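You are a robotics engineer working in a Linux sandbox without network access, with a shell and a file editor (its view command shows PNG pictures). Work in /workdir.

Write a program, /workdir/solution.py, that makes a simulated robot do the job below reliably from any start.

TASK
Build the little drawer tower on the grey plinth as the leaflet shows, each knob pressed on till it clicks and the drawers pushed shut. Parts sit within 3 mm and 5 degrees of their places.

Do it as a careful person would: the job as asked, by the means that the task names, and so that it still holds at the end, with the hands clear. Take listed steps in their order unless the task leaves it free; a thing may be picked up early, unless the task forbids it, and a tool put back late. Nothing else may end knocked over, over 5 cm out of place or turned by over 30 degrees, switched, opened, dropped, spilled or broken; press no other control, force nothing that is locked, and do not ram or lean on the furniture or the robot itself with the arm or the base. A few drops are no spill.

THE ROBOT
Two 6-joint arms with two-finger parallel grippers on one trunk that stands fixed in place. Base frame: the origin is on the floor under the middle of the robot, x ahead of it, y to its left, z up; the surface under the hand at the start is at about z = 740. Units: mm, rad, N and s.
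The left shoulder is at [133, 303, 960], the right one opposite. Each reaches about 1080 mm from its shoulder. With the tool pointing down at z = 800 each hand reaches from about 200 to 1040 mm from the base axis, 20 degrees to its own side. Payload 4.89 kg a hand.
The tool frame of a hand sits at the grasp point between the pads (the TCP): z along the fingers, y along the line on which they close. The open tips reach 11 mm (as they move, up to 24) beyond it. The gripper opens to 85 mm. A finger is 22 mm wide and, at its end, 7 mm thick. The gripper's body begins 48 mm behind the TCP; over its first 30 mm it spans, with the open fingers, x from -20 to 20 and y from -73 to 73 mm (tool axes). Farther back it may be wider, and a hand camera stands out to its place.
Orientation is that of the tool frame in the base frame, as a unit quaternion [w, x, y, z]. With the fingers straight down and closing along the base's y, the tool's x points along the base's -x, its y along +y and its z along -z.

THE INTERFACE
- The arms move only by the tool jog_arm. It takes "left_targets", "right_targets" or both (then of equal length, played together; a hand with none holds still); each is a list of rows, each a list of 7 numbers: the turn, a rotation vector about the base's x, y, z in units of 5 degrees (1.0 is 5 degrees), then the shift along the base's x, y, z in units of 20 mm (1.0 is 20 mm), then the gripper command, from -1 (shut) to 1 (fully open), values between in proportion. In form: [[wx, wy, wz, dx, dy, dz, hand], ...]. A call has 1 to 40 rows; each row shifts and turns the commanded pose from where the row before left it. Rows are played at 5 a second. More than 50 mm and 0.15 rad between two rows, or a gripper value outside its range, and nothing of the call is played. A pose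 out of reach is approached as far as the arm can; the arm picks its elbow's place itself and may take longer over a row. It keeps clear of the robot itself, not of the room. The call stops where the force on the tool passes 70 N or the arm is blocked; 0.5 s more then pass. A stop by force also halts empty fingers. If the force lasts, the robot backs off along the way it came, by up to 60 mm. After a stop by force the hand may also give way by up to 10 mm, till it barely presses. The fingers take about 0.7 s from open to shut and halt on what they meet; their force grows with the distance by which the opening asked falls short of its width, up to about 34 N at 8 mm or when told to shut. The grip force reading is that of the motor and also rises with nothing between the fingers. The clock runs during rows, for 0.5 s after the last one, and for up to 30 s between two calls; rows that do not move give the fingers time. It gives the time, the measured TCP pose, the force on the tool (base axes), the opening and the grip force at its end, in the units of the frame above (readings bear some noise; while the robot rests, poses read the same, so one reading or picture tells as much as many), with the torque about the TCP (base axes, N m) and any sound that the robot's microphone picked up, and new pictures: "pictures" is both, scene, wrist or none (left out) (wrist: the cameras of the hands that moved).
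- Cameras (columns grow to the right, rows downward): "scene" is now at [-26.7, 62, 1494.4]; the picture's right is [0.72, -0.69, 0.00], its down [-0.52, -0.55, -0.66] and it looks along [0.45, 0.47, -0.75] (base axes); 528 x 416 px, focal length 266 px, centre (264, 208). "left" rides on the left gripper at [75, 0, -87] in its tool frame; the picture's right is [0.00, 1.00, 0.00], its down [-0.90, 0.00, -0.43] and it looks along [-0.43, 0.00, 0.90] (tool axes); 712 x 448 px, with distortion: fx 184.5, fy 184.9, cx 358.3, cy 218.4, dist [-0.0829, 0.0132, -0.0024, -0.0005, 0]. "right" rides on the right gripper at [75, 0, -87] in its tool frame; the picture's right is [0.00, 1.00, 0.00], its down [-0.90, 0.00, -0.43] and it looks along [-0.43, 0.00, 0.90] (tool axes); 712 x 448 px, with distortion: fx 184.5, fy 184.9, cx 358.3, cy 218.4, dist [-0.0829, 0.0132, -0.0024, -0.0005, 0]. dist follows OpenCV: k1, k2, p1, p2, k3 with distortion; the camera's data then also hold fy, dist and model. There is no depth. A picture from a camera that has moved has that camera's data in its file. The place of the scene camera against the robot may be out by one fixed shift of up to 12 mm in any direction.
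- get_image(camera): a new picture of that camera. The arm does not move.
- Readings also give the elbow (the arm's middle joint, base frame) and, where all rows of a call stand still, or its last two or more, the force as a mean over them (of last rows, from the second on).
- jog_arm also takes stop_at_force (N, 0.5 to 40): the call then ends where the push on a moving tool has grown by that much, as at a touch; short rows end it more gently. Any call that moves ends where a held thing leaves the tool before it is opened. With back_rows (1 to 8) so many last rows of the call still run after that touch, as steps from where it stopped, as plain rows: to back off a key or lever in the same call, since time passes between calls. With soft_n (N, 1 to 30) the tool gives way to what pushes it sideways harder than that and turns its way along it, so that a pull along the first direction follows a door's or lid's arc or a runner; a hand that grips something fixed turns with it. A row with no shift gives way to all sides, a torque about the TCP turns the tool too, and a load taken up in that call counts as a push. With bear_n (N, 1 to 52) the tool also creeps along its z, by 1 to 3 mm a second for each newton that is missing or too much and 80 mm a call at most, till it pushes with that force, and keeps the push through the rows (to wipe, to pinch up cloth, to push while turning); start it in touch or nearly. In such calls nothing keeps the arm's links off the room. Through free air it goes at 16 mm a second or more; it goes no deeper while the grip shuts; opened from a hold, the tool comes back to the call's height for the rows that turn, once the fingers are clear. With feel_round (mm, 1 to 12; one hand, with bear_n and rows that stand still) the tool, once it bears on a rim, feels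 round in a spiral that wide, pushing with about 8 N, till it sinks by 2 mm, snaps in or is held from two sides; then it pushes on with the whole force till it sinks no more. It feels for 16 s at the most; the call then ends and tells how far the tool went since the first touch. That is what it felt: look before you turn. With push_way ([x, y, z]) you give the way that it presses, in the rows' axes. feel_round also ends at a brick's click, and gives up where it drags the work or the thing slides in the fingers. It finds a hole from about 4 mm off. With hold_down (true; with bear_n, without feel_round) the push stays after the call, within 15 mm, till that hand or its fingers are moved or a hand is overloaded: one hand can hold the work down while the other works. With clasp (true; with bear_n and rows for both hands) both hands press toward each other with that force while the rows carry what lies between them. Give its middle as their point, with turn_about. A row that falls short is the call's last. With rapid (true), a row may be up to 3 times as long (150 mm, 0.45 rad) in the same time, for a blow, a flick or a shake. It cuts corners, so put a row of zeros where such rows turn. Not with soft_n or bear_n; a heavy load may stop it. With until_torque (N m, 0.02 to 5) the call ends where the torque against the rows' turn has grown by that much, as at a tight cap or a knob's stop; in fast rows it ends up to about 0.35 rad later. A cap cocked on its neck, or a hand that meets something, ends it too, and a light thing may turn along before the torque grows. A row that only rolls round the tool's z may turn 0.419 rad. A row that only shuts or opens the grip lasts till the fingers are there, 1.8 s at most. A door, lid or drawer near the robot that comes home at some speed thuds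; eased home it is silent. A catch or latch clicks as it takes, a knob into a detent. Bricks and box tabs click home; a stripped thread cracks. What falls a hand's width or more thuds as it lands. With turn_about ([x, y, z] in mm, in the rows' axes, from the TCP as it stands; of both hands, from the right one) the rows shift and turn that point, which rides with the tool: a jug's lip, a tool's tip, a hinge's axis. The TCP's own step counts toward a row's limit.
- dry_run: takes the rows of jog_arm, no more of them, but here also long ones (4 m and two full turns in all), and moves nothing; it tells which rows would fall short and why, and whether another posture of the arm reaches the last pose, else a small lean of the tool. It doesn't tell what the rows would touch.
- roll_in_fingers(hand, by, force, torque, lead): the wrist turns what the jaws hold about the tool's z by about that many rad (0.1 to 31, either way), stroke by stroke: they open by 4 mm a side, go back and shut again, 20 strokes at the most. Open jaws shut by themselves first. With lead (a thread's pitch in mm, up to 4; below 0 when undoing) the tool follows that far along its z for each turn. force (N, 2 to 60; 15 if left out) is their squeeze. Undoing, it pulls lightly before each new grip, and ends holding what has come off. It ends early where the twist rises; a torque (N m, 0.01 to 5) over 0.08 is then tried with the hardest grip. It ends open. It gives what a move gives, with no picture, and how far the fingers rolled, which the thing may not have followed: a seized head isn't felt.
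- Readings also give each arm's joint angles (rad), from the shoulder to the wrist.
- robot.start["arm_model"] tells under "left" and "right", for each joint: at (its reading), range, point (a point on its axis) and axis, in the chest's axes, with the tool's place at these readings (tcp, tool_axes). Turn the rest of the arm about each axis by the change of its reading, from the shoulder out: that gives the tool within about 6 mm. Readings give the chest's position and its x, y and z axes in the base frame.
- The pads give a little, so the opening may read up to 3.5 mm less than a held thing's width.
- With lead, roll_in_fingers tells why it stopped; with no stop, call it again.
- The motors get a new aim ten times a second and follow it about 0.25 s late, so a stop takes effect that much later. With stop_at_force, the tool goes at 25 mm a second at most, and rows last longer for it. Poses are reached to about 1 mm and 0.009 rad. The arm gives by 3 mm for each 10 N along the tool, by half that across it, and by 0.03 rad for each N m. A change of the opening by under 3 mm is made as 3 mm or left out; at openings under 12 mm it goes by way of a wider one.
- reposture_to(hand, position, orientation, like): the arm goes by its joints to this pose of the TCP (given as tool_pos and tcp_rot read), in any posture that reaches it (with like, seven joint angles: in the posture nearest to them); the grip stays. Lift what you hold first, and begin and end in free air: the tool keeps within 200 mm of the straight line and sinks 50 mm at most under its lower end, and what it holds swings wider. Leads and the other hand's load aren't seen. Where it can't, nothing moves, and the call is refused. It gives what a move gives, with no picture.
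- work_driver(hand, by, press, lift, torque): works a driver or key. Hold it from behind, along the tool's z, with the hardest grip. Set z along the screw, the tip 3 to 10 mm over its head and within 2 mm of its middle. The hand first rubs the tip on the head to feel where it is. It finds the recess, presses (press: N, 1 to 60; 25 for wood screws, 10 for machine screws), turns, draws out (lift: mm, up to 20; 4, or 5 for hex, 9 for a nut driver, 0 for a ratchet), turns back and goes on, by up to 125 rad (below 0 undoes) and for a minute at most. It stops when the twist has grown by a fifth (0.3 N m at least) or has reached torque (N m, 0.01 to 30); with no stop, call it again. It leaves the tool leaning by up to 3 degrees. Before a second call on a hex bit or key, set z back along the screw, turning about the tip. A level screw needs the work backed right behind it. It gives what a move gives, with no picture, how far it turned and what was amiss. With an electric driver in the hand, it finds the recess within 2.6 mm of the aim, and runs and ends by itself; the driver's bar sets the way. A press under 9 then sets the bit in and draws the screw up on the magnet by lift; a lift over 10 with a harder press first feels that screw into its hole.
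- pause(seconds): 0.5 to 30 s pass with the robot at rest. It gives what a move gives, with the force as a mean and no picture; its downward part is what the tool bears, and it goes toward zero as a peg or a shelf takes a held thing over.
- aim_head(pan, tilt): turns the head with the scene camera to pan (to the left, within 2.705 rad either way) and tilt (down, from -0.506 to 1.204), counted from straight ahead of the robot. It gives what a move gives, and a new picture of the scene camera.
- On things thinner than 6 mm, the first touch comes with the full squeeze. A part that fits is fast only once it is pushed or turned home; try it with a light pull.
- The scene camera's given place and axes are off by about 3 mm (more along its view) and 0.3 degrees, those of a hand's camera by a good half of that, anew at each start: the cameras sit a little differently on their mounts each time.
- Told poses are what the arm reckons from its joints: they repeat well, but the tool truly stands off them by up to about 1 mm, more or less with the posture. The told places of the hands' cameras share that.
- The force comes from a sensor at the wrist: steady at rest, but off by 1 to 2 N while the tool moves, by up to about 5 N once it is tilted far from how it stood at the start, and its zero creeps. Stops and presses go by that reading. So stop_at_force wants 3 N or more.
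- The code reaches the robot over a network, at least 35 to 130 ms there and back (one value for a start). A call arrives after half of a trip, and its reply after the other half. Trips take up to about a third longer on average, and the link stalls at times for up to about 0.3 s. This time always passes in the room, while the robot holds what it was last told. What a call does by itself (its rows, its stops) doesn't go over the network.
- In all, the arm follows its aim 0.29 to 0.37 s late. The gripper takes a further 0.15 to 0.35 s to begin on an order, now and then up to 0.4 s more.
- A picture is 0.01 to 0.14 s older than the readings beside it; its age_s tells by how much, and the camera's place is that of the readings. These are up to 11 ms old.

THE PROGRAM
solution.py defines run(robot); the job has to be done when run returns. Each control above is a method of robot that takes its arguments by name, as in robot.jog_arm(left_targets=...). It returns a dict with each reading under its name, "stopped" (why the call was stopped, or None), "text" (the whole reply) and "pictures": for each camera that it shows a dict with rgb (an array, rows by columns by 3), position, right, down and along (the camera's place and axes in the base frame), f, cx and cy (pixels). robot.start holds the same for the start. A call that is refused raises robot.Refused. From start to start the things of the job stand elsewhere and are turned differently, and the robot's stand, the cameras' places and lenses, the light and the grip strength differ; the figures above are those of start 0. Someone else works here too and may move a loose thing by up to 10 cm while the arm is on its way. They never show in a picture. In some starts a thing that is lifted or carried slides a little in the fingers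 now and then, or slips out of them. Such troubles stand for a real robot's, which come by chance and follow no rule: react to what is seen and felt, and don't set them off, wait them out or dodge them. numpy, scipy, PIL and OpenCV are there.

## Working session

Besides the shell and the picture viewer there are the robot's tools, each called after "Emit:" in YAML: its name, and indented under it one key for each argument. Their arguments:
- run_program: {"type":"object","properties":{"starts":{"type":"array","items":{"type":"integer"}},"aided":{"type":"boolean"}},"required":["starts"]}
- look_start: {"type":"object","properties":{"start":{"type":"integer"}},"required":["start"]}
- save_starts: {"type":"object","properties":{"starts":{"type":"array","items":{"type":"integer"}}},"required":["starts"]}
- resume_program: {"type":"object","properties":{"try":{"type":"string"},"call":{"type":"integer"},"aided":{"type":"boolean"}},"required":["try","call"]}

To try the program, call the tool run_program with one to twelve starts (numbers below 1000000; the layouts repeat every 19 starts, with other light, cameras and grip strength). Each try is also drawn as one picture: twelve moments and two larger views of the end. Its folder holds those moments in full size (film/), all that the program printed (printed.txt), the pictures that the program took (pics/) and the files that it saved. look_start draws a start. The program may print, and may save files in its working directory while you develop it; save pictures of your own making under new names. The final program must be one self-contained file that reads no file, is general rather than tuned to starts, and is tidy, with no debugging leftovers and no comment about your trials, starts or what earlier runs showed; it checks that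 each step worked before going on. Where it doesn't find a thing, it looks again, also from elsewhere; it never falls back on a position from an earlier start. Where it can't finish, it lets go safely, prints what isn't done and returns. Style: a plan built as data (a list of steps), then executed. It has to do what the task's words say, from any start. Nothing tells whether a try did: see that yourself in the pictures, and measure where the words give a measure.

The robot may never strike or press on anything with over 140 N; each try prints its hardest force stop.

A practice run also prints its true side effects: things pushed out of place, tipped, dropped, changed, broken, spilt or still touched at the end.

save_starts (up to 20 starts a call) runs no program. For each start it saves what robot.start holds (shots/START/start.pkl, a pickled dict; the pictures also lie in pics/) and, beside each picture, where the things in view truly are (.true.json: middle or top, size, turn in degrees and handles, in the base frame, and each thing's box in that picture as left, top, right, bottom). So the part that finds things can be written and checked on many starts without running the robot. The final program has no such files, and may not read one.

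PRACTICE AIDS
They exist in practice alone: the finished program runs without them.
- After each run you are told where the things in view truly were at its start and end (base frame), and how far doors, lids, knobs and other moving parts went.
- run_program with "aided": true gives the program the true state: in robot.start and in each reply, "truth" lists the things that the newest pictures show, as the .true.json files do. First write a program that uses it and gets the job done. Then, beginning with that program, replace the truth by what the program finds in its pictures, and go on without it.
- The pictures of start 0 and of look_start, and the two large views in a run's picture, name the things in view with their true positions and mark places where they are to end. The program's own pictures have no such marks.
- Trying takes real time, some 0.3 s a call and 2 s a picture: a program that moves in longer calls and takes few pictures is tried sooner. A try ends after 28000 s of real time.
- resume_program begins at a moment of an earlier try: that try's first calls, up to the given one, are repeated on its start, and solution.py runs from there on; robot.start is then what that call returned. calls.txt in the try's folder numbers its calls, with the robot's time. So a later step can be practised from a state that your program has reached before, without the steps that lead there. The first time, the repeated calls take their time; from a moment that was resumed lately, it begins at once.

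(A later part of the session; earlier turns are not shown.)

```bash
cd /workdir && cat src/b_*.py src/c_*.py
```

```text
# ---------------------------------------------------------------- shapes

Solid = namedtuple('Solid', 'pose half radius')       # a prism along its z with rounded corners
ALONG = {'x': np.array([Y, Z, X]).T, 'y': np.array([Z, X, Y]).T, 'z': np.eye(3)}


def block(x, y, z, radius=0.0, along='z'):
    low, high = np.sort([x, y, z]).T
    return Solid(pose(ALONG[along], (low + high) / 2), ALONG[along].T @ (high - low) / 2, radius)


def rod(x, y, z, radius):
    return block((x - radius, x + radius), (y - radius, y + radius), z, radius)


def moved(solids, T):
    return [s._replace(pose=T @ s.pose) for s in solids]


def outline(solid, piece):
    """A solid's edges in short pieces: points, the normals of the two faces that meet there, and the rounding."""
    (a, b, c), r = solid.half, solid.radius
    spots = (np.arange(5) + 0.5) / 5
    pieces = []

    def line(start, end, n1, n2, rounding):
        length = np.linalg.norm(end - start)
        count = round(length / piece + 0.2)
        for s in (np.arange(count)[:, None] + spots) / max(count, 1):
            pieces.append(np.broadcast_arrays(start + s[:, None] * (end - start), n1, n2, rounding))

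    for quarter in range(4):
        u, v = heading(90 * quarter), heading(90 * quarter + 90)
        corner = (u + v) * (a - r, b - r, 0)
        line(corner - c * Z, corner + c * Z, u, v, r)
        for end in (-Z, Z):
            rim = corner + r * u + c * end
            line(rim, rim - 2 * v * (corner @ v), u, end, 0.0)
            count = round(r / 5.5 + 0.1)
            for s in (np.arange(count)[:, None] + spots) / max(count, 1):
                out = heading(90 * (quarter + s))
                pieces.append(np.broadcast_arrays(corner + r * out + c * end, out, end, 0.0))
    points, n1, n2, rounding = np.moveaxis(np.reshape(pieces, (-1, 4, 5, 3)), 1, 0)
    R = solid.pose[:3, :3]
    return carry(solid.pose, points), n1 @ R.T, n2 @ R.T, rounding[..., :1]


def inside(solid, points):
    beyond = np.abs((points - solid.pose[:3, 3]) @ solid.pose[:3, :3]) - solid.half
    return (beyond[..., 2] < 0) & (np.linalg.norm(np.maximum(beyond[..., :2] + solid.radius, 0), axis=-1)
                                   <= solid.radius)


class Shape:
    """A union of solids, the first of them less a hollow, with the edges that a camera can see on it."""

    def __init__(self, solids, hollow=None, piece=14.0):
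        self.solids, self.hollow = solids, hollow
        prisms = solids + [hollow] * bool(hollow)
        slabs = np.array([X, Y, Z, unit(X + Y), unit(X - Y)])
        self.normals = np.array([slabs @ s.pose[:3, :3].T for s in prisms])
        self.middles = np.einsum('mkj,mj->mk', self.normals, [s.pose[:3, 3] for s in prisms])
        self.reach = np.array([np.abs(slabs) @ s.half - [0, 0, 0, 0.42 * s.radius, 0.42 * s.radius] for s in prisms])
        corners = np.array(list(itertools.product((-1, 1), repeat=3)))
        points = np.vstack([carry(s.pose, corners * s.half) for s in solids])
        self.middle, self.half = (points.max(0) + points.min(0)) / 2, np.ptp(points, axis=0) / 2
        self.corners = self.middle + corners * self.half
        outlines = [outline(s, piece) for s in solids]
        if hollow:
            outlines.append(outline(hollow, piece))
        points, n1, n2, rounding = map(np.concatenate, zip(*outlines))
        signs = np.array([(1, 1), (1, -1), (-1, 1), (-1, -1)])
        filled = np.array([self.holds(points + 0.3 * (a * n1 + b * n2)).mean(1) > 0.5 for a, b in signs]).T
        rounded, count = rounding[:, 0, 0] > 0, filled.sum(1)
        self.groove = (count == 3) & ~rounded
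        outward = np.where(self.groove[:, None], signs[filled.argmin(1)], -signs[filled.argmax(1)])
        outward[rounded] = 1
        under, over = (self.holds(points + (rounding + d) * unit(n1 + n2)).mean(1) > 0.5 for d in (-0.4, 0.4))
        keep = np.where(rounded, under & ~over, count % 2 == 1)
        self.edges = [e[keep] for e in (points, n1 * outward[:, None, :1], n2 * outward[:, None, 1:], rounding)]
        self.groove = self.groove[keep]

    def holds(self, points):
        within = [inside(s, points) for s in self.solids]
        if self.hollow:
            within[0] &= ~inside(self.hollow, points)
        return np.any(within, 0)

    def hides(self, eye, points, margin=-0.15):
        """Whether the shape lies between the eye and the points (all in the shape's axes)."""
        normals, reach = self.normals.reshape(-1, 3).T, self.reach + margin
        if self.hollow:
            reach[-1] = self.reach[-1] + abs(margin)
        rate = ((points - eye) @ normals).astype(np.float32)
        rate[rate == 0] = 1e-6
        middle = (self.middles.ravel() - eye @ normals).astype(np.float32) / rate
        half = reach.ravel().astype(np.float32) / np.abs(rate)
        split = points.shape[:-1] + reach.shape
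        enter = np.maximum((middle - half).reshape(split).max(-1), 0)
        leave = np.minimum((middle + half).reshape(split).min(-1), 1)
        hit = enter < leave
        if self.hollow:
            hit[..., 0] &= (enter[..., -1] > enter[..., 0]) | (leave[..., -1] < leave[..., 0])
        return hit[..., :len(self.solids)].any(-1)

    def seen_from(self, eye):
        """The edges as they show from the eye: points, directions, outward normals, and which of them show."""
        points, n1, n2, rounding = self.edges
        view = unit(eye - points)
        f1, f2 = np.sum(n1 * view, -1, keepdims=True), np.sum(n2 * view, -1, keepdims=True)
        skyline = f1 * f2 < 0
        out = unit(np.where(skyline & (rounding > 0), np.abs(f2) * n1 + np.abs(f1) * n2, n1 + n2))
        points = points + rounding * out
        shows = (skyline & ~self.groove[:, None, None] | (f1 > 0) & (f2 > 0) & (rounding <= 2.5))[..., 0]
        shows[shows] = ~self.hides(eye, (points + (0.3 + 0.09 * rounding) * out)[shows])
        return points, np.cross(n1, n2), out, shows


class Stack:
    """Shapes with their poses, seen as one."""

    def __init__(self, parts):
        self.parts = parts
        self.corners = np.vstack([carry(T, shape.corners) for shape, T in parts])
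        self.middle, self.half = (self.corners.max(0) + self.corners.min(0)) / 2, np.ptp(self.corners, axis=0) / 2
        self.groove = np.concatenate([shape.groove for shape, _ in parts])

    def hides(self, eye, points, margin=-0.15):
        return np.any([shape.hides(carry(inverse(T), eye[None])[0], carry(inverse(T), points), margin)
                       for shape, T in self.parts], 0)

    def seen_from(self, eye):
        pieces = []
        for shape, T in self.parts:
            points, along, out, shows = shape.seen_from(carry(inverse(T), eye[None])[0])
            points, along, out = carry(T, points), along @ T[:3, :3].T, out @ T[:3, :3].T
            for other, where in self.parts:
                if where is not T and shows.any():
                    ends = carry(inverse(where), np.vstack([eye, (points + 0.5 * out)[shows]]))
                    shows[shows] = ~other.hides(ends[0], ends[1:])
            pieces.append((points, along, out, shows))
        return tuple(map(np.concatenate, zip(*pieces)))


# Sizes of the things. A thing's x runs to its right, y to its back, z up.
DESK_HEIGHT, TRAY_FLOOR = 740.0, 4.0
POSTS = list(itertools.product((-56.0, 56.0), (-52.0, 52.0)))
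PLINTH_HEIGHT, STOREY, FLOOR, PEG = 10.0, 46.0, 2.2, 7.0
DRAWER_LENGTH, DRAWER_HEIGHT, STUD = 112.0, 40.8, 7.0

PLINTH = Shape([block((-63, 63), (-60, 60), (0, PLINTH_HEIGHT), 3.0)] + [rod(x, y, (10, 15), 2.6) for x, y in POSTS])
FRAME = Shape([block((-51.7, 51.7), (-58.3, 59), (0, 45.7))]
              + [rod(x, y, z, radius) for x, y in POSTS for z, radius in (((0, 45.7), 7.0), ((45.7, 53), 2.7))],
              block((-48.8, 48.8), (-58.3, 56), (FLOOR, 45.7)))
TOP = Shape([block((-63.9, 63.9), (-61, 61), (10.5, 26.5), 8.0)] + [rod(x, y, (0, 10.5), 7.0) for x, y in POSTS]
            + [block((-47, 47), (56 * s, 58.5 * s), (0, 10.5)) for s in (-1, 1)],
            block((-61.1, 61.1), (-58.2, 58.2), (13, 26.5), 5.2))
DRAWER = Shape([block((-47.8, 47.8), (0, DRAWER_LENGTH), (0, DRAWER_HEIGHT), 2.5),
                block((-2.8, 2.8), (-STUD, 0), (17.6, 23.2), 2.8, 'y')],
               block((-46, 46), (1.8, DRAWER_LENGTH - 1.8), (2, DRAWER_HEIGHT)))
KNOB = Shape([rod(0, 0, (0, 9), 7.0), rod(0, 0, (9, 16), 10.25)], piece=8.0)
LEAFLET = Shape(moved([block((-210, 210), (0, 296), (-1, 0))], shift((0, -96, 0.5)) @ turn(X, 60)), piece=35.0)


def tray(width, depth):
    x, y = np.array([-0.5, 0.5]) * width, np.array([-0.5, 0.5]) * depth
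    return Shape([block(x, y, (0, 11), 12.0)], block(x * (1 - 6 / width), y * (1 - 6 / depth), (4, 11), 9.0), 25.0)


# ---------------------------------------------------------------- the robot's build

UPPER_ARM, FOREARM, OFFSET, WRIST, HAND = 425.0, 392.0, 134.0, 100.0, 242.0
MOUNT = np.array([60.0, 420.0, 960.0])                # of the left arm; the right one is its mirror image
MIRROR = {'left': np.array([1.0, 1.0, 1.0]), 'right': np.array([1.0, -1.0, 1.0])}
LENS = np.array([75.0, 0.0, -87.0])                   # the hand camera in the tool's axes
FULL_OPENING = 85.0


def joints_for(side, T):
    """Joint angles for tool poses (NaN where out of reach), with the elbow up."""
    z, x = T[..., :3, 2] * MIRROR[side], T[..., :3, 0] * MIRROR[side]
    d = T[..., :3, 3] * MIRROR[side] - HAND * z - MOUNT
    with np.errstate(invalid='ignore'):
        pan = np.arctan2(d[..., 1], d[..., 0]) + np.arcsin(OFFSET / np.hypot(d[..., 0], d[..., 1]))
        ahead = heading(np.degrees(pan))
        pitch = np.arctan2(-np.sum(z * ahead, -1), -z[..., 2])
        out, up = np.sum(d * ahead, -1) - WRIST * np.cos(pitch), d[..., 2] + WRIST * np.sin(pitch)
        elbow = np.arccos((out ** 2 + up ** 2 - UPPER_ARM ** 2 - FOREARM ** 2) / (2 * UPPER_ARM * FOREARM))
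        lift = np.arctan2(out, up) - np.arctan2(FOREARM * np.sin(elbow), UPPER_ARM + FOREARM * np.cos(elbow))
        swing = np.arccos(np.clip(-np.sum(z * np.cross(Z, ahead), -1), -1, 1))
    link = ahead * np.cos(pitch)[..., None] - Z * np.sin(pitch)[..., None]
    roll = np.arctan2(np.sum(np.cross(z, link) * x, -1), -np.sum(link * x, -1))
    return np.stack([-pan, lift, elbow, lift + elbow - pitch, swing, roll], -1)


def posture(side, q):
    """The tool's pose and the arm's corners (shoulder, elbow twice, wrist three times) for joint angles."""
    pan, lift, elbow, bend, swing, roll = np.moveaxis(q, -1, 0)[..., None]
    ahead = heading(np.degrees(-pan[..., 0]))
    across, pitch = np.cross(Z, ahead), lift + elbow - bend

    def lean(angle):
        return ahead * np.sin(angle) + Z * np.cos(angle)

    link = lean(pitch + math.pi / 2)
    corners = np.cumsum([MOUNT - 138 * across, UPPER_ARM * lean(lift), 131 * across, FOREARM * lean(lift + elbow),
                         -127 * across, WRIST * link], 0)
    z = -across * np.cos(swing) - lean(pitch) * np.sin(swing)
    x = -link * np.cos(roll) + np.cross(z, link) * np.sin(roll)
    m = MIRROR[side]
    return aim(z * m, x * m, (corners[-1] + HAND * z) * m), np.moveaxis(corners, 0, -2) * m


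def fingertip(opening):
    """How far the tips reach beyond the TCP; the fingers swing on links."""
    return math.sqrt(57.5 ** 2 - (opening / 2 - 5.6) ** 2) - 33.0


@functools.lru_cache(64)
def pads(opening):
    """The two fingertips as a camera sees them: a dark pad on a lighter holder each."""
    tip = fingertip(opening) + 0.35
    return Shape([block((-10.8, 10.8), (s * (opening / 2 + inner), s * (opening / 2 + outer)), (tip - 37.2, tip))
                  for s in (-1, 1) for inner, outer in ((0.15, 1.45), (1.85, 6.85))], piece=7.0)


@functools.lru_cache(64)
def hand_balls(opening):
    """The hand as balls (x, y, z, radius) in the tool's axes: the fingers, and the rest with the camera."""
    tip, half = fingertip(opening), opening / 2
    fingers = [(x, s * (half + 3.7), tip - back, 5.5) for s in (-1, 1) for x in (-7, 7) for back in (4, 14, 24)]
    rest = [(0, 0, -108, 41), (0, 0, -148, 41), (0, 0, -190, 42), (48, 0, -115, 16), (78, 0, -100, 22)]
    for s in (-1, 1):
        rest += [(-41, s * 6, z, 18) for z in (-94, -110)]
        rest += [(x, s * (half + 8), tip - 43, 11) for x in (-10, 10)]
        rest += [(0, s * (half + 10), tip - 30, 12), (0, s * (half + 22), tip - 49, 15),
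                 (0, s * (half / 2 + 10), -52, 22), (0, s * (half / 2 + 38), -57, 17),
                 (0, s * 54, -76, 20), (0, s * 20, -76, 26)]
    return np.array(fingers, float), np.array(rest, float)
```

```bash
cd /workdir && cat src/d_*.py src/e_*.py
```

```text
# ---------------------------------------------------------------- seeing

Fit = namedtuple('Fit', 'pose support seen spread')   # support: share of the visible edges that the pictures show

SIGHT = 750.0                                         # a camera tells little of what lies further off


def camera_pose(picture):
    return aim(picture['along'], np.array(picture['right']), picture['position'])


class View:
    """A hand camera's picture with its geometry; lens is the camera's pose in the tool's axes."""

    def __init__(self, picture, tool, lens, opening):
        self.picture, self.camera = picture, tool @ lens
        self.eye, self.tool, self.opening = self.camera[:3, 3], tool, opening
        self.focal = np.array([picture['f'], picture.get('fy', picture['f'])])
        self.centre = np.array([picture['cx'], picture['cy']]) - 0.5
        self.distortion = picture.get('dist', [0.0] * 5)
        self.pads, self.load = pads(opening), []

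    def rgb(self):
        return np.ascontiguousarray(self.picture['rgb'], np.float32)

    def hsv(self):
        return cv2.cvtColor(cv2.GaussianBlur(self.rgb, (0, 0), 0.8), cv2.COLOR_RGB2HSV)

    def project(self, points):
        """Pixels of points; those behind the camera land far outside the picture."""
        local = (points - self.eye) @ self.camera[:3, :3]
        depth = np.maximum(local[..., 2], 1e-3 * np.linalg.norm(local, axis=-1) + 1e-6)
        x, y = np.clip(local[..., 0] / depth, -4, 4), np.clip(local[..., 1] / depth, -4, 4)
        k1, k2, p1, p2, k3 = self.distortion
        r2 = x * x + y * y
        scale = 1 + r2 * (k1 + r2 * (k2 + r2 * k3))
        return np.stack([x * scale + 2 * p1 * x * y + p2 * (r2 + 2 * x * x),
                         y * scale + p1 * (r2 + 2 * y * y) + 2 * p2 * x * y], -1) * self.focal + self.centre

    def frames(self, pixels):
        return np.all((pixels > 4) & (pixels < np.array(self.picture['rgb'].shape[1::-1]) - 5), -1)

    def behind_hand(self, points):
        to_tool = inverse(self.tool)
        eye, local = carry(to_tool, self.eye[None])[0], carry(to_tool, points)
        balls = np.array([b for b in hand_balls(self.opening)[1] if b[0] < 40])
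        rays, offsets = local - eye, balls[:, :3] - eye
        nearest = unit(rays) @ offsets.T
        hit = (np.sum(offsets ** 2, -1) - nearest ** 2 < (balls[:, 3] + 1) ** 2) & (nearest > 0)
        hidden = (hit & (nearest < np.linalg.norm(rays, axis=-1)[..., None] + 10)).any(-1)
        return hidden | self.pads.hides(eye, local, 1.2)

    def in_sight(self, points, others):
        clear = self.frames(self.project(points)) & ~self.behind_hand(points)
        for other, where in [*others, *self.load]:
            back = inverse(where)
            clear[clear] = ~other.hides(carry(back, self.eye[None])[0], carry(back, points[clear]), -0.4)
        return clear

    def sample(self, pixels, image=None, method=cv2.INTER_LINEAR):
        image = self.rgb if image is None else image
        grid = pixels.reshape(len(pixels), -1, 2).astype(np.float32)
        values = cv2.remap(image, grid, None, method, borderMode=cv2.BORDER_REPLICATE)
        return values.reshape(pixels.shape[:-1] + image.shape[2:])

    def rays(self, pixels):
        lens = np.array([[self.focal[0], 0, self.centre[0]], [0, self.focal[1], self.centre[1]], [0, 0, 1]])
        flat = cv2.undistortPointsIter(pixels[:, None], lens, np.array(self.distortion, float), None, None,
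                                       (cv2.TERM_CRITERIA_COUNT, 25, 0))[:, 0]
        return unit(np.column_stack([flat, np.ones(len(flat))]) @ self.camera[:3, :3].T)

    def edgels(self):
        """Rays through the picture's edge pixels, and rays one pixel further along each edge."""
        level = 600 * np.log(cv2.GaussianBlur(self.rgb, (0, 0), 0.7) + 35)
        gx, gy = (cv2.Sobel(level, cv2.CV_32F, *order) for order in ((1, 0), (0, 1)))
        rows, columns = np.nonzero(cv2.Canny(gx.astype(np.int16), gy.astype(np.int16), 90, 170, L2gradient=True))
        xx, xy, yy = (cv2.blur(g.sum(-1), (3, 3))[rows, columns] for g in (gx * gx, gx * gy, gy * gy))
        along = heading(np.degrees(0.5 * np.arctan2(2 * xy, xx - yy)) + 90)[:, :2]
        pixels = np.column_stack([columns, rows]).astype(float)
        rays = self.rays(pixels)
        free = ~self.behind_hand(self.eye + 400 * rays)
        return rays[free], self.rays(pixels + along)[free]

    def edgels_on(self, height):
        """Where the edge pixels would lie on a level plane, and their directions there in degrees."""
        rays, further = self.edgels
        near = (height - self.eye[2]) * rays[:, 2] > (height - self.eye[2]) ** 2 / SIGHT
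        a, b = (self.eye[:2] + r[near, :2] * (height - self.eye[2]) / r[near, 2:] for r in (rays, further))
        return a, np.degrees(np.arctan2(*(b - a).T[::-1]))

    def edges(self, shape, T, others):
        """The shape's edge points in the base frame, their directions, which are in sight and which are grooves."""
        points, along, _, shows = shape.seen_from(carry(inverse(T), self.eye[None])[0])
        points, along = carry(T, points), along @ T[:3, :3].T
        if shape is not self.pads:
            shows[shows] = self.in_sight(points[shows], others)
        rows = shows.sum(1) >= 3
        return points[rows], along[rows], shows[rows], shape.groove[rows]


def steps_near(view, points, along, shows, groove, pivot, doubt):
    """For each edge piece: how its pixel moves with the pose, and the steps in the picture that lie near it."""
    pixels = view.project(points)
    rates = np.stack([view.project(points + 0.1 * axis) - pixels for axis in (X, Y, Z)], -1) / 0.1
    tangent = np.einsum('cpij,cpj->cpi', rates, along)
    normal = unit(tangent) @ [[0, -1], [1, 0]]
    gain = np.einsum('cpi,cpij->cpj', normal, rates)
    share = (shows / shows.sum(1, keepdims=True))[..., None]
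    motion = np.sum(np.concatenate([gain, np.cross(points - pivot, gain)], -1) * share, 1)
    reach = np.clip(2.5 * np.linalg.norm(motion @ doubt, axis=1) + 2, 3, 16)
    offsets = np.arange(-2 * math.ceil(reach.max()) - 2, 2 * math.ceil(reach.max()) + 3) / 2
    strips = view.sample(pixels[:, :, None] + normal[:, :, None] * offsets[:, None], method=cv2.INTER_CUBIC)
    profile = np.sum(strips * share[..., None], 1)
    slope = np.linalg.norm(profile[:, 2:] - profile[:, :-2], axis=-1)
    before, here, after = slope[:, :-2], slope[:, 1:-1], slope[:, 2:]
    places = offsets[2:-2] + 0.25 * (before - after) / np.minimum(before - 2 * here + after, -1e-6)
    contrast = here / (np.linalg.norm(profile[:, 2:-2], axis=-1) + 60)
    strength = contrast ** 2 / (contrast ** 2 + 0.025 ** 2) * (0.7 + 0.3 * np.minimum(contrast / 0.15, 1))
    strength *= (here > before) & (here >= after) & (np.abs(offsets[2:-2]) <= reach[:, None])
    best = np.argsort(-strength, 1)[:, :6]
    length = np.linalg.norm(pixels[:, -1] - pixels[:, 0], axis=-1) * shows.mean(1)
    return (motion, np.take_along_axis(places, best, 1), np.take_along_axis(strength, best, 1),
            np.minimum(length / 8, 1) * np.where(groove, 0.5, 1))


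def fit(shape, guess, views, mm, degrees, others=(), axes=np.eye(3), rounds=3):
    """The pose near the guess at which the shape's edges meet those in the views.

    mm and degrees tell how far off the guess may be along and about each of the axes; others may hide the shape.
    """
    doubt = np.kron(np.eye(2), axes) * np.concatenate([np.broadcast_to(mm, 3), np.radians(np.broadcast_to(degrees, 3))])
    centre = carry(guess, shape.middle[None])[0]
    state, T, wide = np.zeros(6), guess, True
    for _ in range(rounds):
        pivot = carry(T, shape.middle[None])[0]
        sights = [(view, *view.edges(shape, T, others)) for view in views]
        found = [steps_near(*sight, pivot, doubt * (1 if wide else 0.15)) for sight in sights if len(sight[1])]
        if not found:
            return Fit(guess, 0.0, 0.0, np.full(3, np.inf))
        motion, places, strength, weight = map(np.concatenate, zip(*found))
        motion = motion @ doubt
        trials = state + np.random.default_rng(0).normal(size=(60 if wide else 1, 6)) * wide
        trials[0] = state
        for blur in (2.5, 2.0, 1.5, 1.1, 0.8, 0.6, 0.5) if wide else (0.8, 0.6, 0.5, 0.45):
            misses = places - ((trials - state) @ motion.T)[..., None]
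            pull = strength * np.exp(-0.5 * (misses / blur) ** 2)
            pull *= weight[:, None] / (pull.sum(-1, keepdims=True) + 0.25) / blur ** 2
            stiffness = np.einsum('tc,ci,cj->tij', pull.sum(-1), motion, motion, optimize=True) + np.eye(6)
            force = np.sum(pull * misses, -1) @ motion - trials
            trials = trials + np.linalg.solve(stiffness, force[..., None])[..., 0]
        misses = places - ((trials - state) @ motion.T)[..., None]
        matched = np.max(strength * np.exp(-0.5 * (misses / 0.6) ** 2), -1) @ weight
        best = np.argmax(matched - 0.25 * np.sum(trials ** 2, 1))
        wide = wide and np.abs(motion @ (trials[best] - state)).max() > 5
        state = trials[best]
        change = doubt @ state
        T = pose(Rotation.from_rotvec(change[3:]).as_matrix(), centre + change[:3]) @ shift(-centre) @ guess
    spread = np.sqrt(np.diag(doubt @ np.linalg.inv(stiffness[best]) @ doubt.T))[:3]
    return Fit(T, matched[best] / weight.sum(), weight.sum(), spread)


def judge(shape, T, views, others):
    """Support and amount of the edges seen at a pose, allowing each view its own small error."""
    fits = [fit(shape, T, [view], 0.8, 0.3, others, rounds=1) for view in views]
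    seen = sum(f.seen for f in fits)
    return sum(f.support * f.seen for f in fits) / max(seen, 1e-6), seen


def tint(hue):
    """Tells how much each pixel looks like plastic of this hue."""
    def likeness(view):
        off = np.abs((view.hsv[..., 0] - hue + 180) % 360 - 180)
        return np.clip((32 - off) / 8, 0, 1) * np.clip((view.hsv[..., 1] - 0.1) / 0.1, 0, 1)
    return likeness


def grey(view):
    """Tells how much each pixel looks grey or white under the room's light."""
    return np.clip((0.36 - view.hsv[..., 1]) / 0.1, 0, 1)


def coverage(shape, T, views, likeness, others):
    """How much of what shows of the shape has the right colour."""
    inner = shape.middle + 0.8 * shape.half * (np.indices((5, 5, 5)).reshape(3, -1).T / 2 - 1)
    values = [0.5]
    for view in views:
        spots = carry(T, inner[shape.hides(carry(inverse(T), view.eye[None])[0], inner, 2.0)])
        spots = spots[view.in_sight(spots, others)]
        if len(spots):
            values += list(view.sample(view.project(spots), likeness(view)).ravel())
    return float(np.mean(values))


def landmarks(shape, rest):
    """Points on the edges that show from above, their directions (NaN if steep), and points within the outline."""
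    points, along, out, shows = shape.seen_from(carry(inverse(rest), 5000 * Z[None])[0])
    points, along, out = carry(rest, points[:, 2]), along[:, 2] @ rest[:3, :3].T, out[:, 2] @ rest[:3, :3].T
    keep = shows[:, 2] & ~shape.groove & (out[:, 2] > (-0.3 if shape in (KNOB, LEAFLET) else 0.3))
    if shape is LEAFLET:
        keep &= points[:, 2] < 125
    points, along = points[keep], along[keep]
    angles = np.where(np.abs(along[:, 2]) > 0.45, np.nan, np.degrees(np.arctan2(along[:, 1], along[:, 0])))
    return points, angles, 0.7 * points[::3] + 0.3 * (points.max(0) + points.min(0)) / 2


def likely_places(shape, lies, likeness, views, centre, radius, count):
    """Poses around a centre at which the shape's upper edges and colour show in the views, best first.

    lies: pairs of a pose in which the shape may rest around the origin, and the headings at which to try it.
    """
    cell = float(np.clip(shape.half.max() / 18, 1.5, 5))
    border, size = int(np.linalg.norm(shape.half + np.abs(shape.middle) * (1, 1, 0)) / cell) + 4, int(2 * radius / cell)
    corner = centre[:2] - radius - border * cell
    spots = corner + cell * np.moveaxis(np.indices((size + 2 * border,) * 2), 0, -1)

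    @functools.cache
    def evidence(level):
        """On a level plane: twelve maps of edges by direction, one of any edges, and one of the colour."""
        height = DESK_HEIGHT + TRAY_FLOOR / 2 + cell * level
        votes, watchers = np.zeros((14,) + spots.shape[:2], np.float32), np.float32(0.3)
        plane = np.dstack([spots, np.full(spots.shape[:2], height)])
        for view in views:
            pixels, distance = view.project(plane), np.linalg.norm(plane - view.eye, axis=-1)
            free = cv2.resize(np.float32(~view.behind_hand(plane[::4, ::4])), distance.shape[::-1])
            weight = view.frames(pixels) * (distance < SIGHT) * free * np.float32(np.minimum(300 / distance, 1) ** 2)
            edgels, directions = view.edgels_on(height)
            index = np.round((edgels - corner) / cell).astype(int)
            within = np.all((index >= 0) & (index < len(spots)), 1)
            marks = np.zeros((13,) + spots.shape[:2], np.float32)
            for nudge in (-8, 8):
                marks[np.round((directions[within] + nudge) / 15).astype(int) % 12, *index[within].T] = 1
            marks[12] = marks.max(0)
            for layer, mark in zip(votes, marks):
                layer += weight * (0.3 * mark + 0.7 * cv2.dilate(mark, np.ones((3, 3), np.uint8)))
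            votes[13] += weight * view.sample(pixels, likeness(view))
            watchers = watchers + weight
        return np.uint8(255 * votes / watchers)

    def gather(points, layers, yaw):
        total = np.zeros((size, size), np.float32)
        for (i, j, k), layer in zip(np.round(carry(turn(Z, yaw), points) / cell).astype(int), layers):
            total += evidence(k)[int(layer), border + i:border + i + size, border + j:border + j + size]
        return total / 255 / len(points)

    places, near = [], int(max(5, 0.3 * shape.half.max() / cell))
    for rest, turns in lies:
        points, angles, inner = landmarks(shape, rest)
        scores = np.array([gather(points, np.nan_to_num(np.round((angles + yaw) / 15) % 12, nan=12), yaw)
                           * (0.2 + gather(inner, [13] * len(inner), yaw)) for yaw in turns])
        for _ in range(count // len(lies) + 2):
            k, i, j = np.unravel_index(scores.argmax(), scores.shape)
            place = shift([*spots[i + border, j + border], DESK_HEIGHT + TRAY_FLOOR / 2])
            places.append((scores[k, i, j], place @ turn(Z, turns[k]) @ rest))
            similar = np.abs((turns - turns[k] + 180) % 360 - 180) < 25
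            scores[similar, max(i - near, 0):i + near + 1, max(j - near, 0):j + near + 1] = 0
    return [T for score, T in sorted(places, key=first, reverse=True) if score > 0]


# ---------------------------------------------------------------- finding the things

Kind = namedtuple('Kind', 'shape likeness period doubtful rests lookalikes')


def resting(shape, R):
    """The shape turned like this and set on the origin."""
    corners = carry(R, np.vstack([carry(s.pose, grid(*np.outer(s.half, (-1, 1)))) for s in shape.solids]))
    return shift(-np.append(carry(R, shape.middle[None])[0, :2], corners[:, 2].min())) @ R


def kind(shape, likeness, period, doubtful, rests=(np.eye(4),), lookalikes=()):
    """period: the turn about its z after which it is the same; rests: how it can lie, the usual way first."""
    return Kind(shape, likeness, period, doubtful, [resting(shape, R) for R in rests], lookalikes)


BOX_RESTS = [turn(X, 0), turn(X, -90), turn(Y, 90), turn(Y, -90), turn(X, 180)]
KINDS = {
    'frame tray': kind(tray(310, 310), grey, 90, 0.3),
    'drawer tray': kind(tray(220, 270), grey, 180, 0.3),
    'leaflet': kind(LEAFLET, grey, 360, 0.55),
    'plinth': kind(PLINTH, grey, 180, 0.38, lookalikes=(90,)),
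    'frame': kind(FRAME, grey, 360, 0.36, BOX_RESTS, (90, 180, 270)),
    'top': kind(TOP, grey, 180, 0.33, BOX_RESTS[::4], (90,)),
    'knob': kind(KNOB, grey, 0, 0.42, [turn(X, 0), turn(X, 90), turn(X, 180)]),
    **{f'{colour} drawer': kind(DRAWER, tint(hue), 360, 0.3, [BOX_RESTS[1], BOX_RESTS[0]] + BOX_RESTS[2:])
       for colour, hue in (('pink', 350), ('teal', 165), ('purple', 275))},
}


def kind_of(name):
    return KINDS[name.rstrip(' 0123456789')]


def shape_of(name):
    return kind_of(name).shape


def centre_of(shape, T):
    return carry(T, shape.middle[None])[..., 0, :]


def neighbours(shape, T, things):
    """Those of the things (shape, pose) that stand near enough to hide some of this one."""
    reach = shape.half.max() + 120
    return [(other, where) for other, where in things if other.half.max() < 100 or other is LEAFLET
            if np.linalg.norm(centre_of(other, where) - centre_of(shape, T)) < other.half.max() + reach]


def overlap(shape, T, other, where):
    """Whether two things would be in one another; what lies on a tray is not."""
    if other.half[2] < 6 < shape.half[2] and shape is not PLINTH or shape.half[2] < 6 < other.half[2]:
        return False
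    inner = shape.middle + 0.75 * shape.half * (np.indices((5, 5, 5)).reshape(3, -1).T / 2 - 1)
    local = carry(inverse(where) @ T, inner)
    return np.any(local[:, 2] < 1.7 * (local[:, 1] + 96), where=np.all(np.abs(local[:, :2]) < (210, 96), 1)) \
        if other is LEAFLET else np.all(np.abs(local - other.middle) < other.half, 1).any()


def best_views(shape, T, views, others, count=4):
    """The views that show most of the shape, near ones first."""
    def worth(view):
        points = carry(T, shape.corners)
        return view.in_sight(points, others).sum() / np.linalg.norm(points.mean(0) - view.eye) ** 2
    return sorted(views, key=worth, reverse=True)[:count]


def hollowness(T, views, others):
    """Above zero where the pictures show a drawer's inner corners as they would be at this pose."""
    votes = 0.0
    for view in views:
        facing = unit(view.eye - centre_of(DRAWER, T)) @ T[:3, 2]
        points, along, shows, inner = view.edges(DRAWER, T, others)
        if facing > 0.12 and inner.any():
            _, places, strength, weight = steps_near(view, points[inner], along[inner], shows[inner], True, T[:3, 3],
                                                     np.zeros((6, 6)))
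            votes += min(facing, 0.4) * (np.max(strength * np.exp(-0.5 * (places / 1.2) ** 2), -1) - 0.48) @ weight
    return votes


def inspect(sort, guess, views, things, lean=1.5):
    """Fits a thing near a rough guess that may lean by so many degrees. Returns a score up to 1, and the pose."""
    shape = sort.shape
    others = neighbours(shape, guess, things)
    views = best_views(shape, guess, views, others)
    loose = np.clip(shape.half.max() / 12, 2.5, 8)
    rise = max(2.5, shape.half.max() * math.radians(lean))
    T = fit(shape, guess, views, (loose, loose, rise), (lean, lean, max(lean, 3)), others, rounds=3 + (lean > 2)).pose
    support, seen = judge(shape, T, views, others)
    enough = min(shape.half.max() / 3, 15)
    return support * seen / (seen + enough) * min(1.0, coverage(shape, T, views, sort.likeness, others) / 0.8), T


def right_way_round(sort, T, views, things):
    """The pose, or that of its lookalikes which the pictures bear out best."""
    shape = sort.shape
    if shape is DRAWER:
        flipped = T @ shift(shape.middle) @ turn(Y, 180) @ shift(-shape.middle)
        return max(T, flipped, key=lambda each: hollowness(each, views, neighbours(shape, T, things)))
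    if not sort.lookalikes or T[2, 2] < 0.9:
        return T
    return max((inspect(sort, T @ turn(Z, angle), views, things) for angle in (0, *sort.lookalikes)), key=first)[1]


def lies_of(sort, mess):
    """How a thing may lie, with the headings to try: as usual (mess 0), on any side (1), or leaning as well (2)."""
    rests = sort.rests[:None if mess else 1]
    if mess > 1 and sort.shape is not KNOB:
        rests = rests + [resting(sort.shape, turn(axis, angle) @ R)
                         for R in rests for axis in (X, Y) for angle in (-32, -15, 15, 32)]
    step = np.clip(330 // sort.shape.half.max(), 3, 30)
    return [(R, np.arange(0, sort.period or 1 if abs(R[2, 2]) > 0.999 else 360, step)) for R in rests]


def recognise(names, views, centre, radius, things, mess=0, hints=()):
    """Poses of the named things around a centre, among known things (shape, pose). Those not seen are left out.

    hints are pairs of a name and a pose that is worth trying for it.
    """
    offers = []
    for sort in KINDS.values():
        number = sum(kind_of(name) is sort for name in names)
        if number:
            count = 6 + 6 * number + 10 * mess
            guesses = likely_places(sort.shape, lies_of(sort, mess), sort.likeness, views, centre, radius, 2 * count)
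            guesses = [T for T in guesses if not any(overlap(sort.shape, T, *thing) for thing in things)][:count]
            guesses += [T for name, T in hints if kind_of(name) is sort]
            tried = sorted((inspect(sort, T, views, things) for T in guesses), key=first, reverse=True)
            if mess:
                tried += [inspect(sort, T, views, things, 7) for _, T in tried[:4 * mess + 2 * number]]
            offers += [(score, T, sort) for score, T in tried]
    found = {}

    def besides(name):
        return things + [(shape_of(other), T) for other, T in found.items() if other != name]

    for score, T, sort in sorted(offers, key=first, reverse=True):
        free = [name for name in names if kind_of(name) is sort and name not in found]
        if free and score > sort.doubtful and not any(overlap(sort.shape, T, *thing) for thing in besides(None)):
            found[free[0]] = T
            log('   found', free[0], round(score, 2), centre_of(sort.shape, T).round(), T[2, :3].round(2))  #DBG
    return {name: right_way_round(kind_of(name), T, views, besides(name)) for name, T in found.items()}


def find_tower(shape, guess, views, things):
    """The pose of what has been built, at the guess or up to a hand's width from it; None if it does not show."""
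    sort = Kind(shape, lambda view: np.ones_like(view.hsv[..., 0]), 360, 0.25, [np.eye(4)], (90, 180, 270))
    score, T = inspect(sort, guess, views, things)
    guesses = likely_places(shape, lies_of(sort, 0), sort.likeness, views, guess[:3, 3], 130, 6)
    better, elsewhere = max((inspect(sort, each, views, things) for each in guesses), key=first, default=(0, T))
    log('   find tower', round(score, 2), round(better, 2), show(inverse(guess) @ T), show(inverse(guess) @ elsewhere))  #DBG
    if better > score + 0.04:
        score, T = better, right_way_round(sort, elsewhere, views, things)
    return T if score > sort.doubtful else None
```

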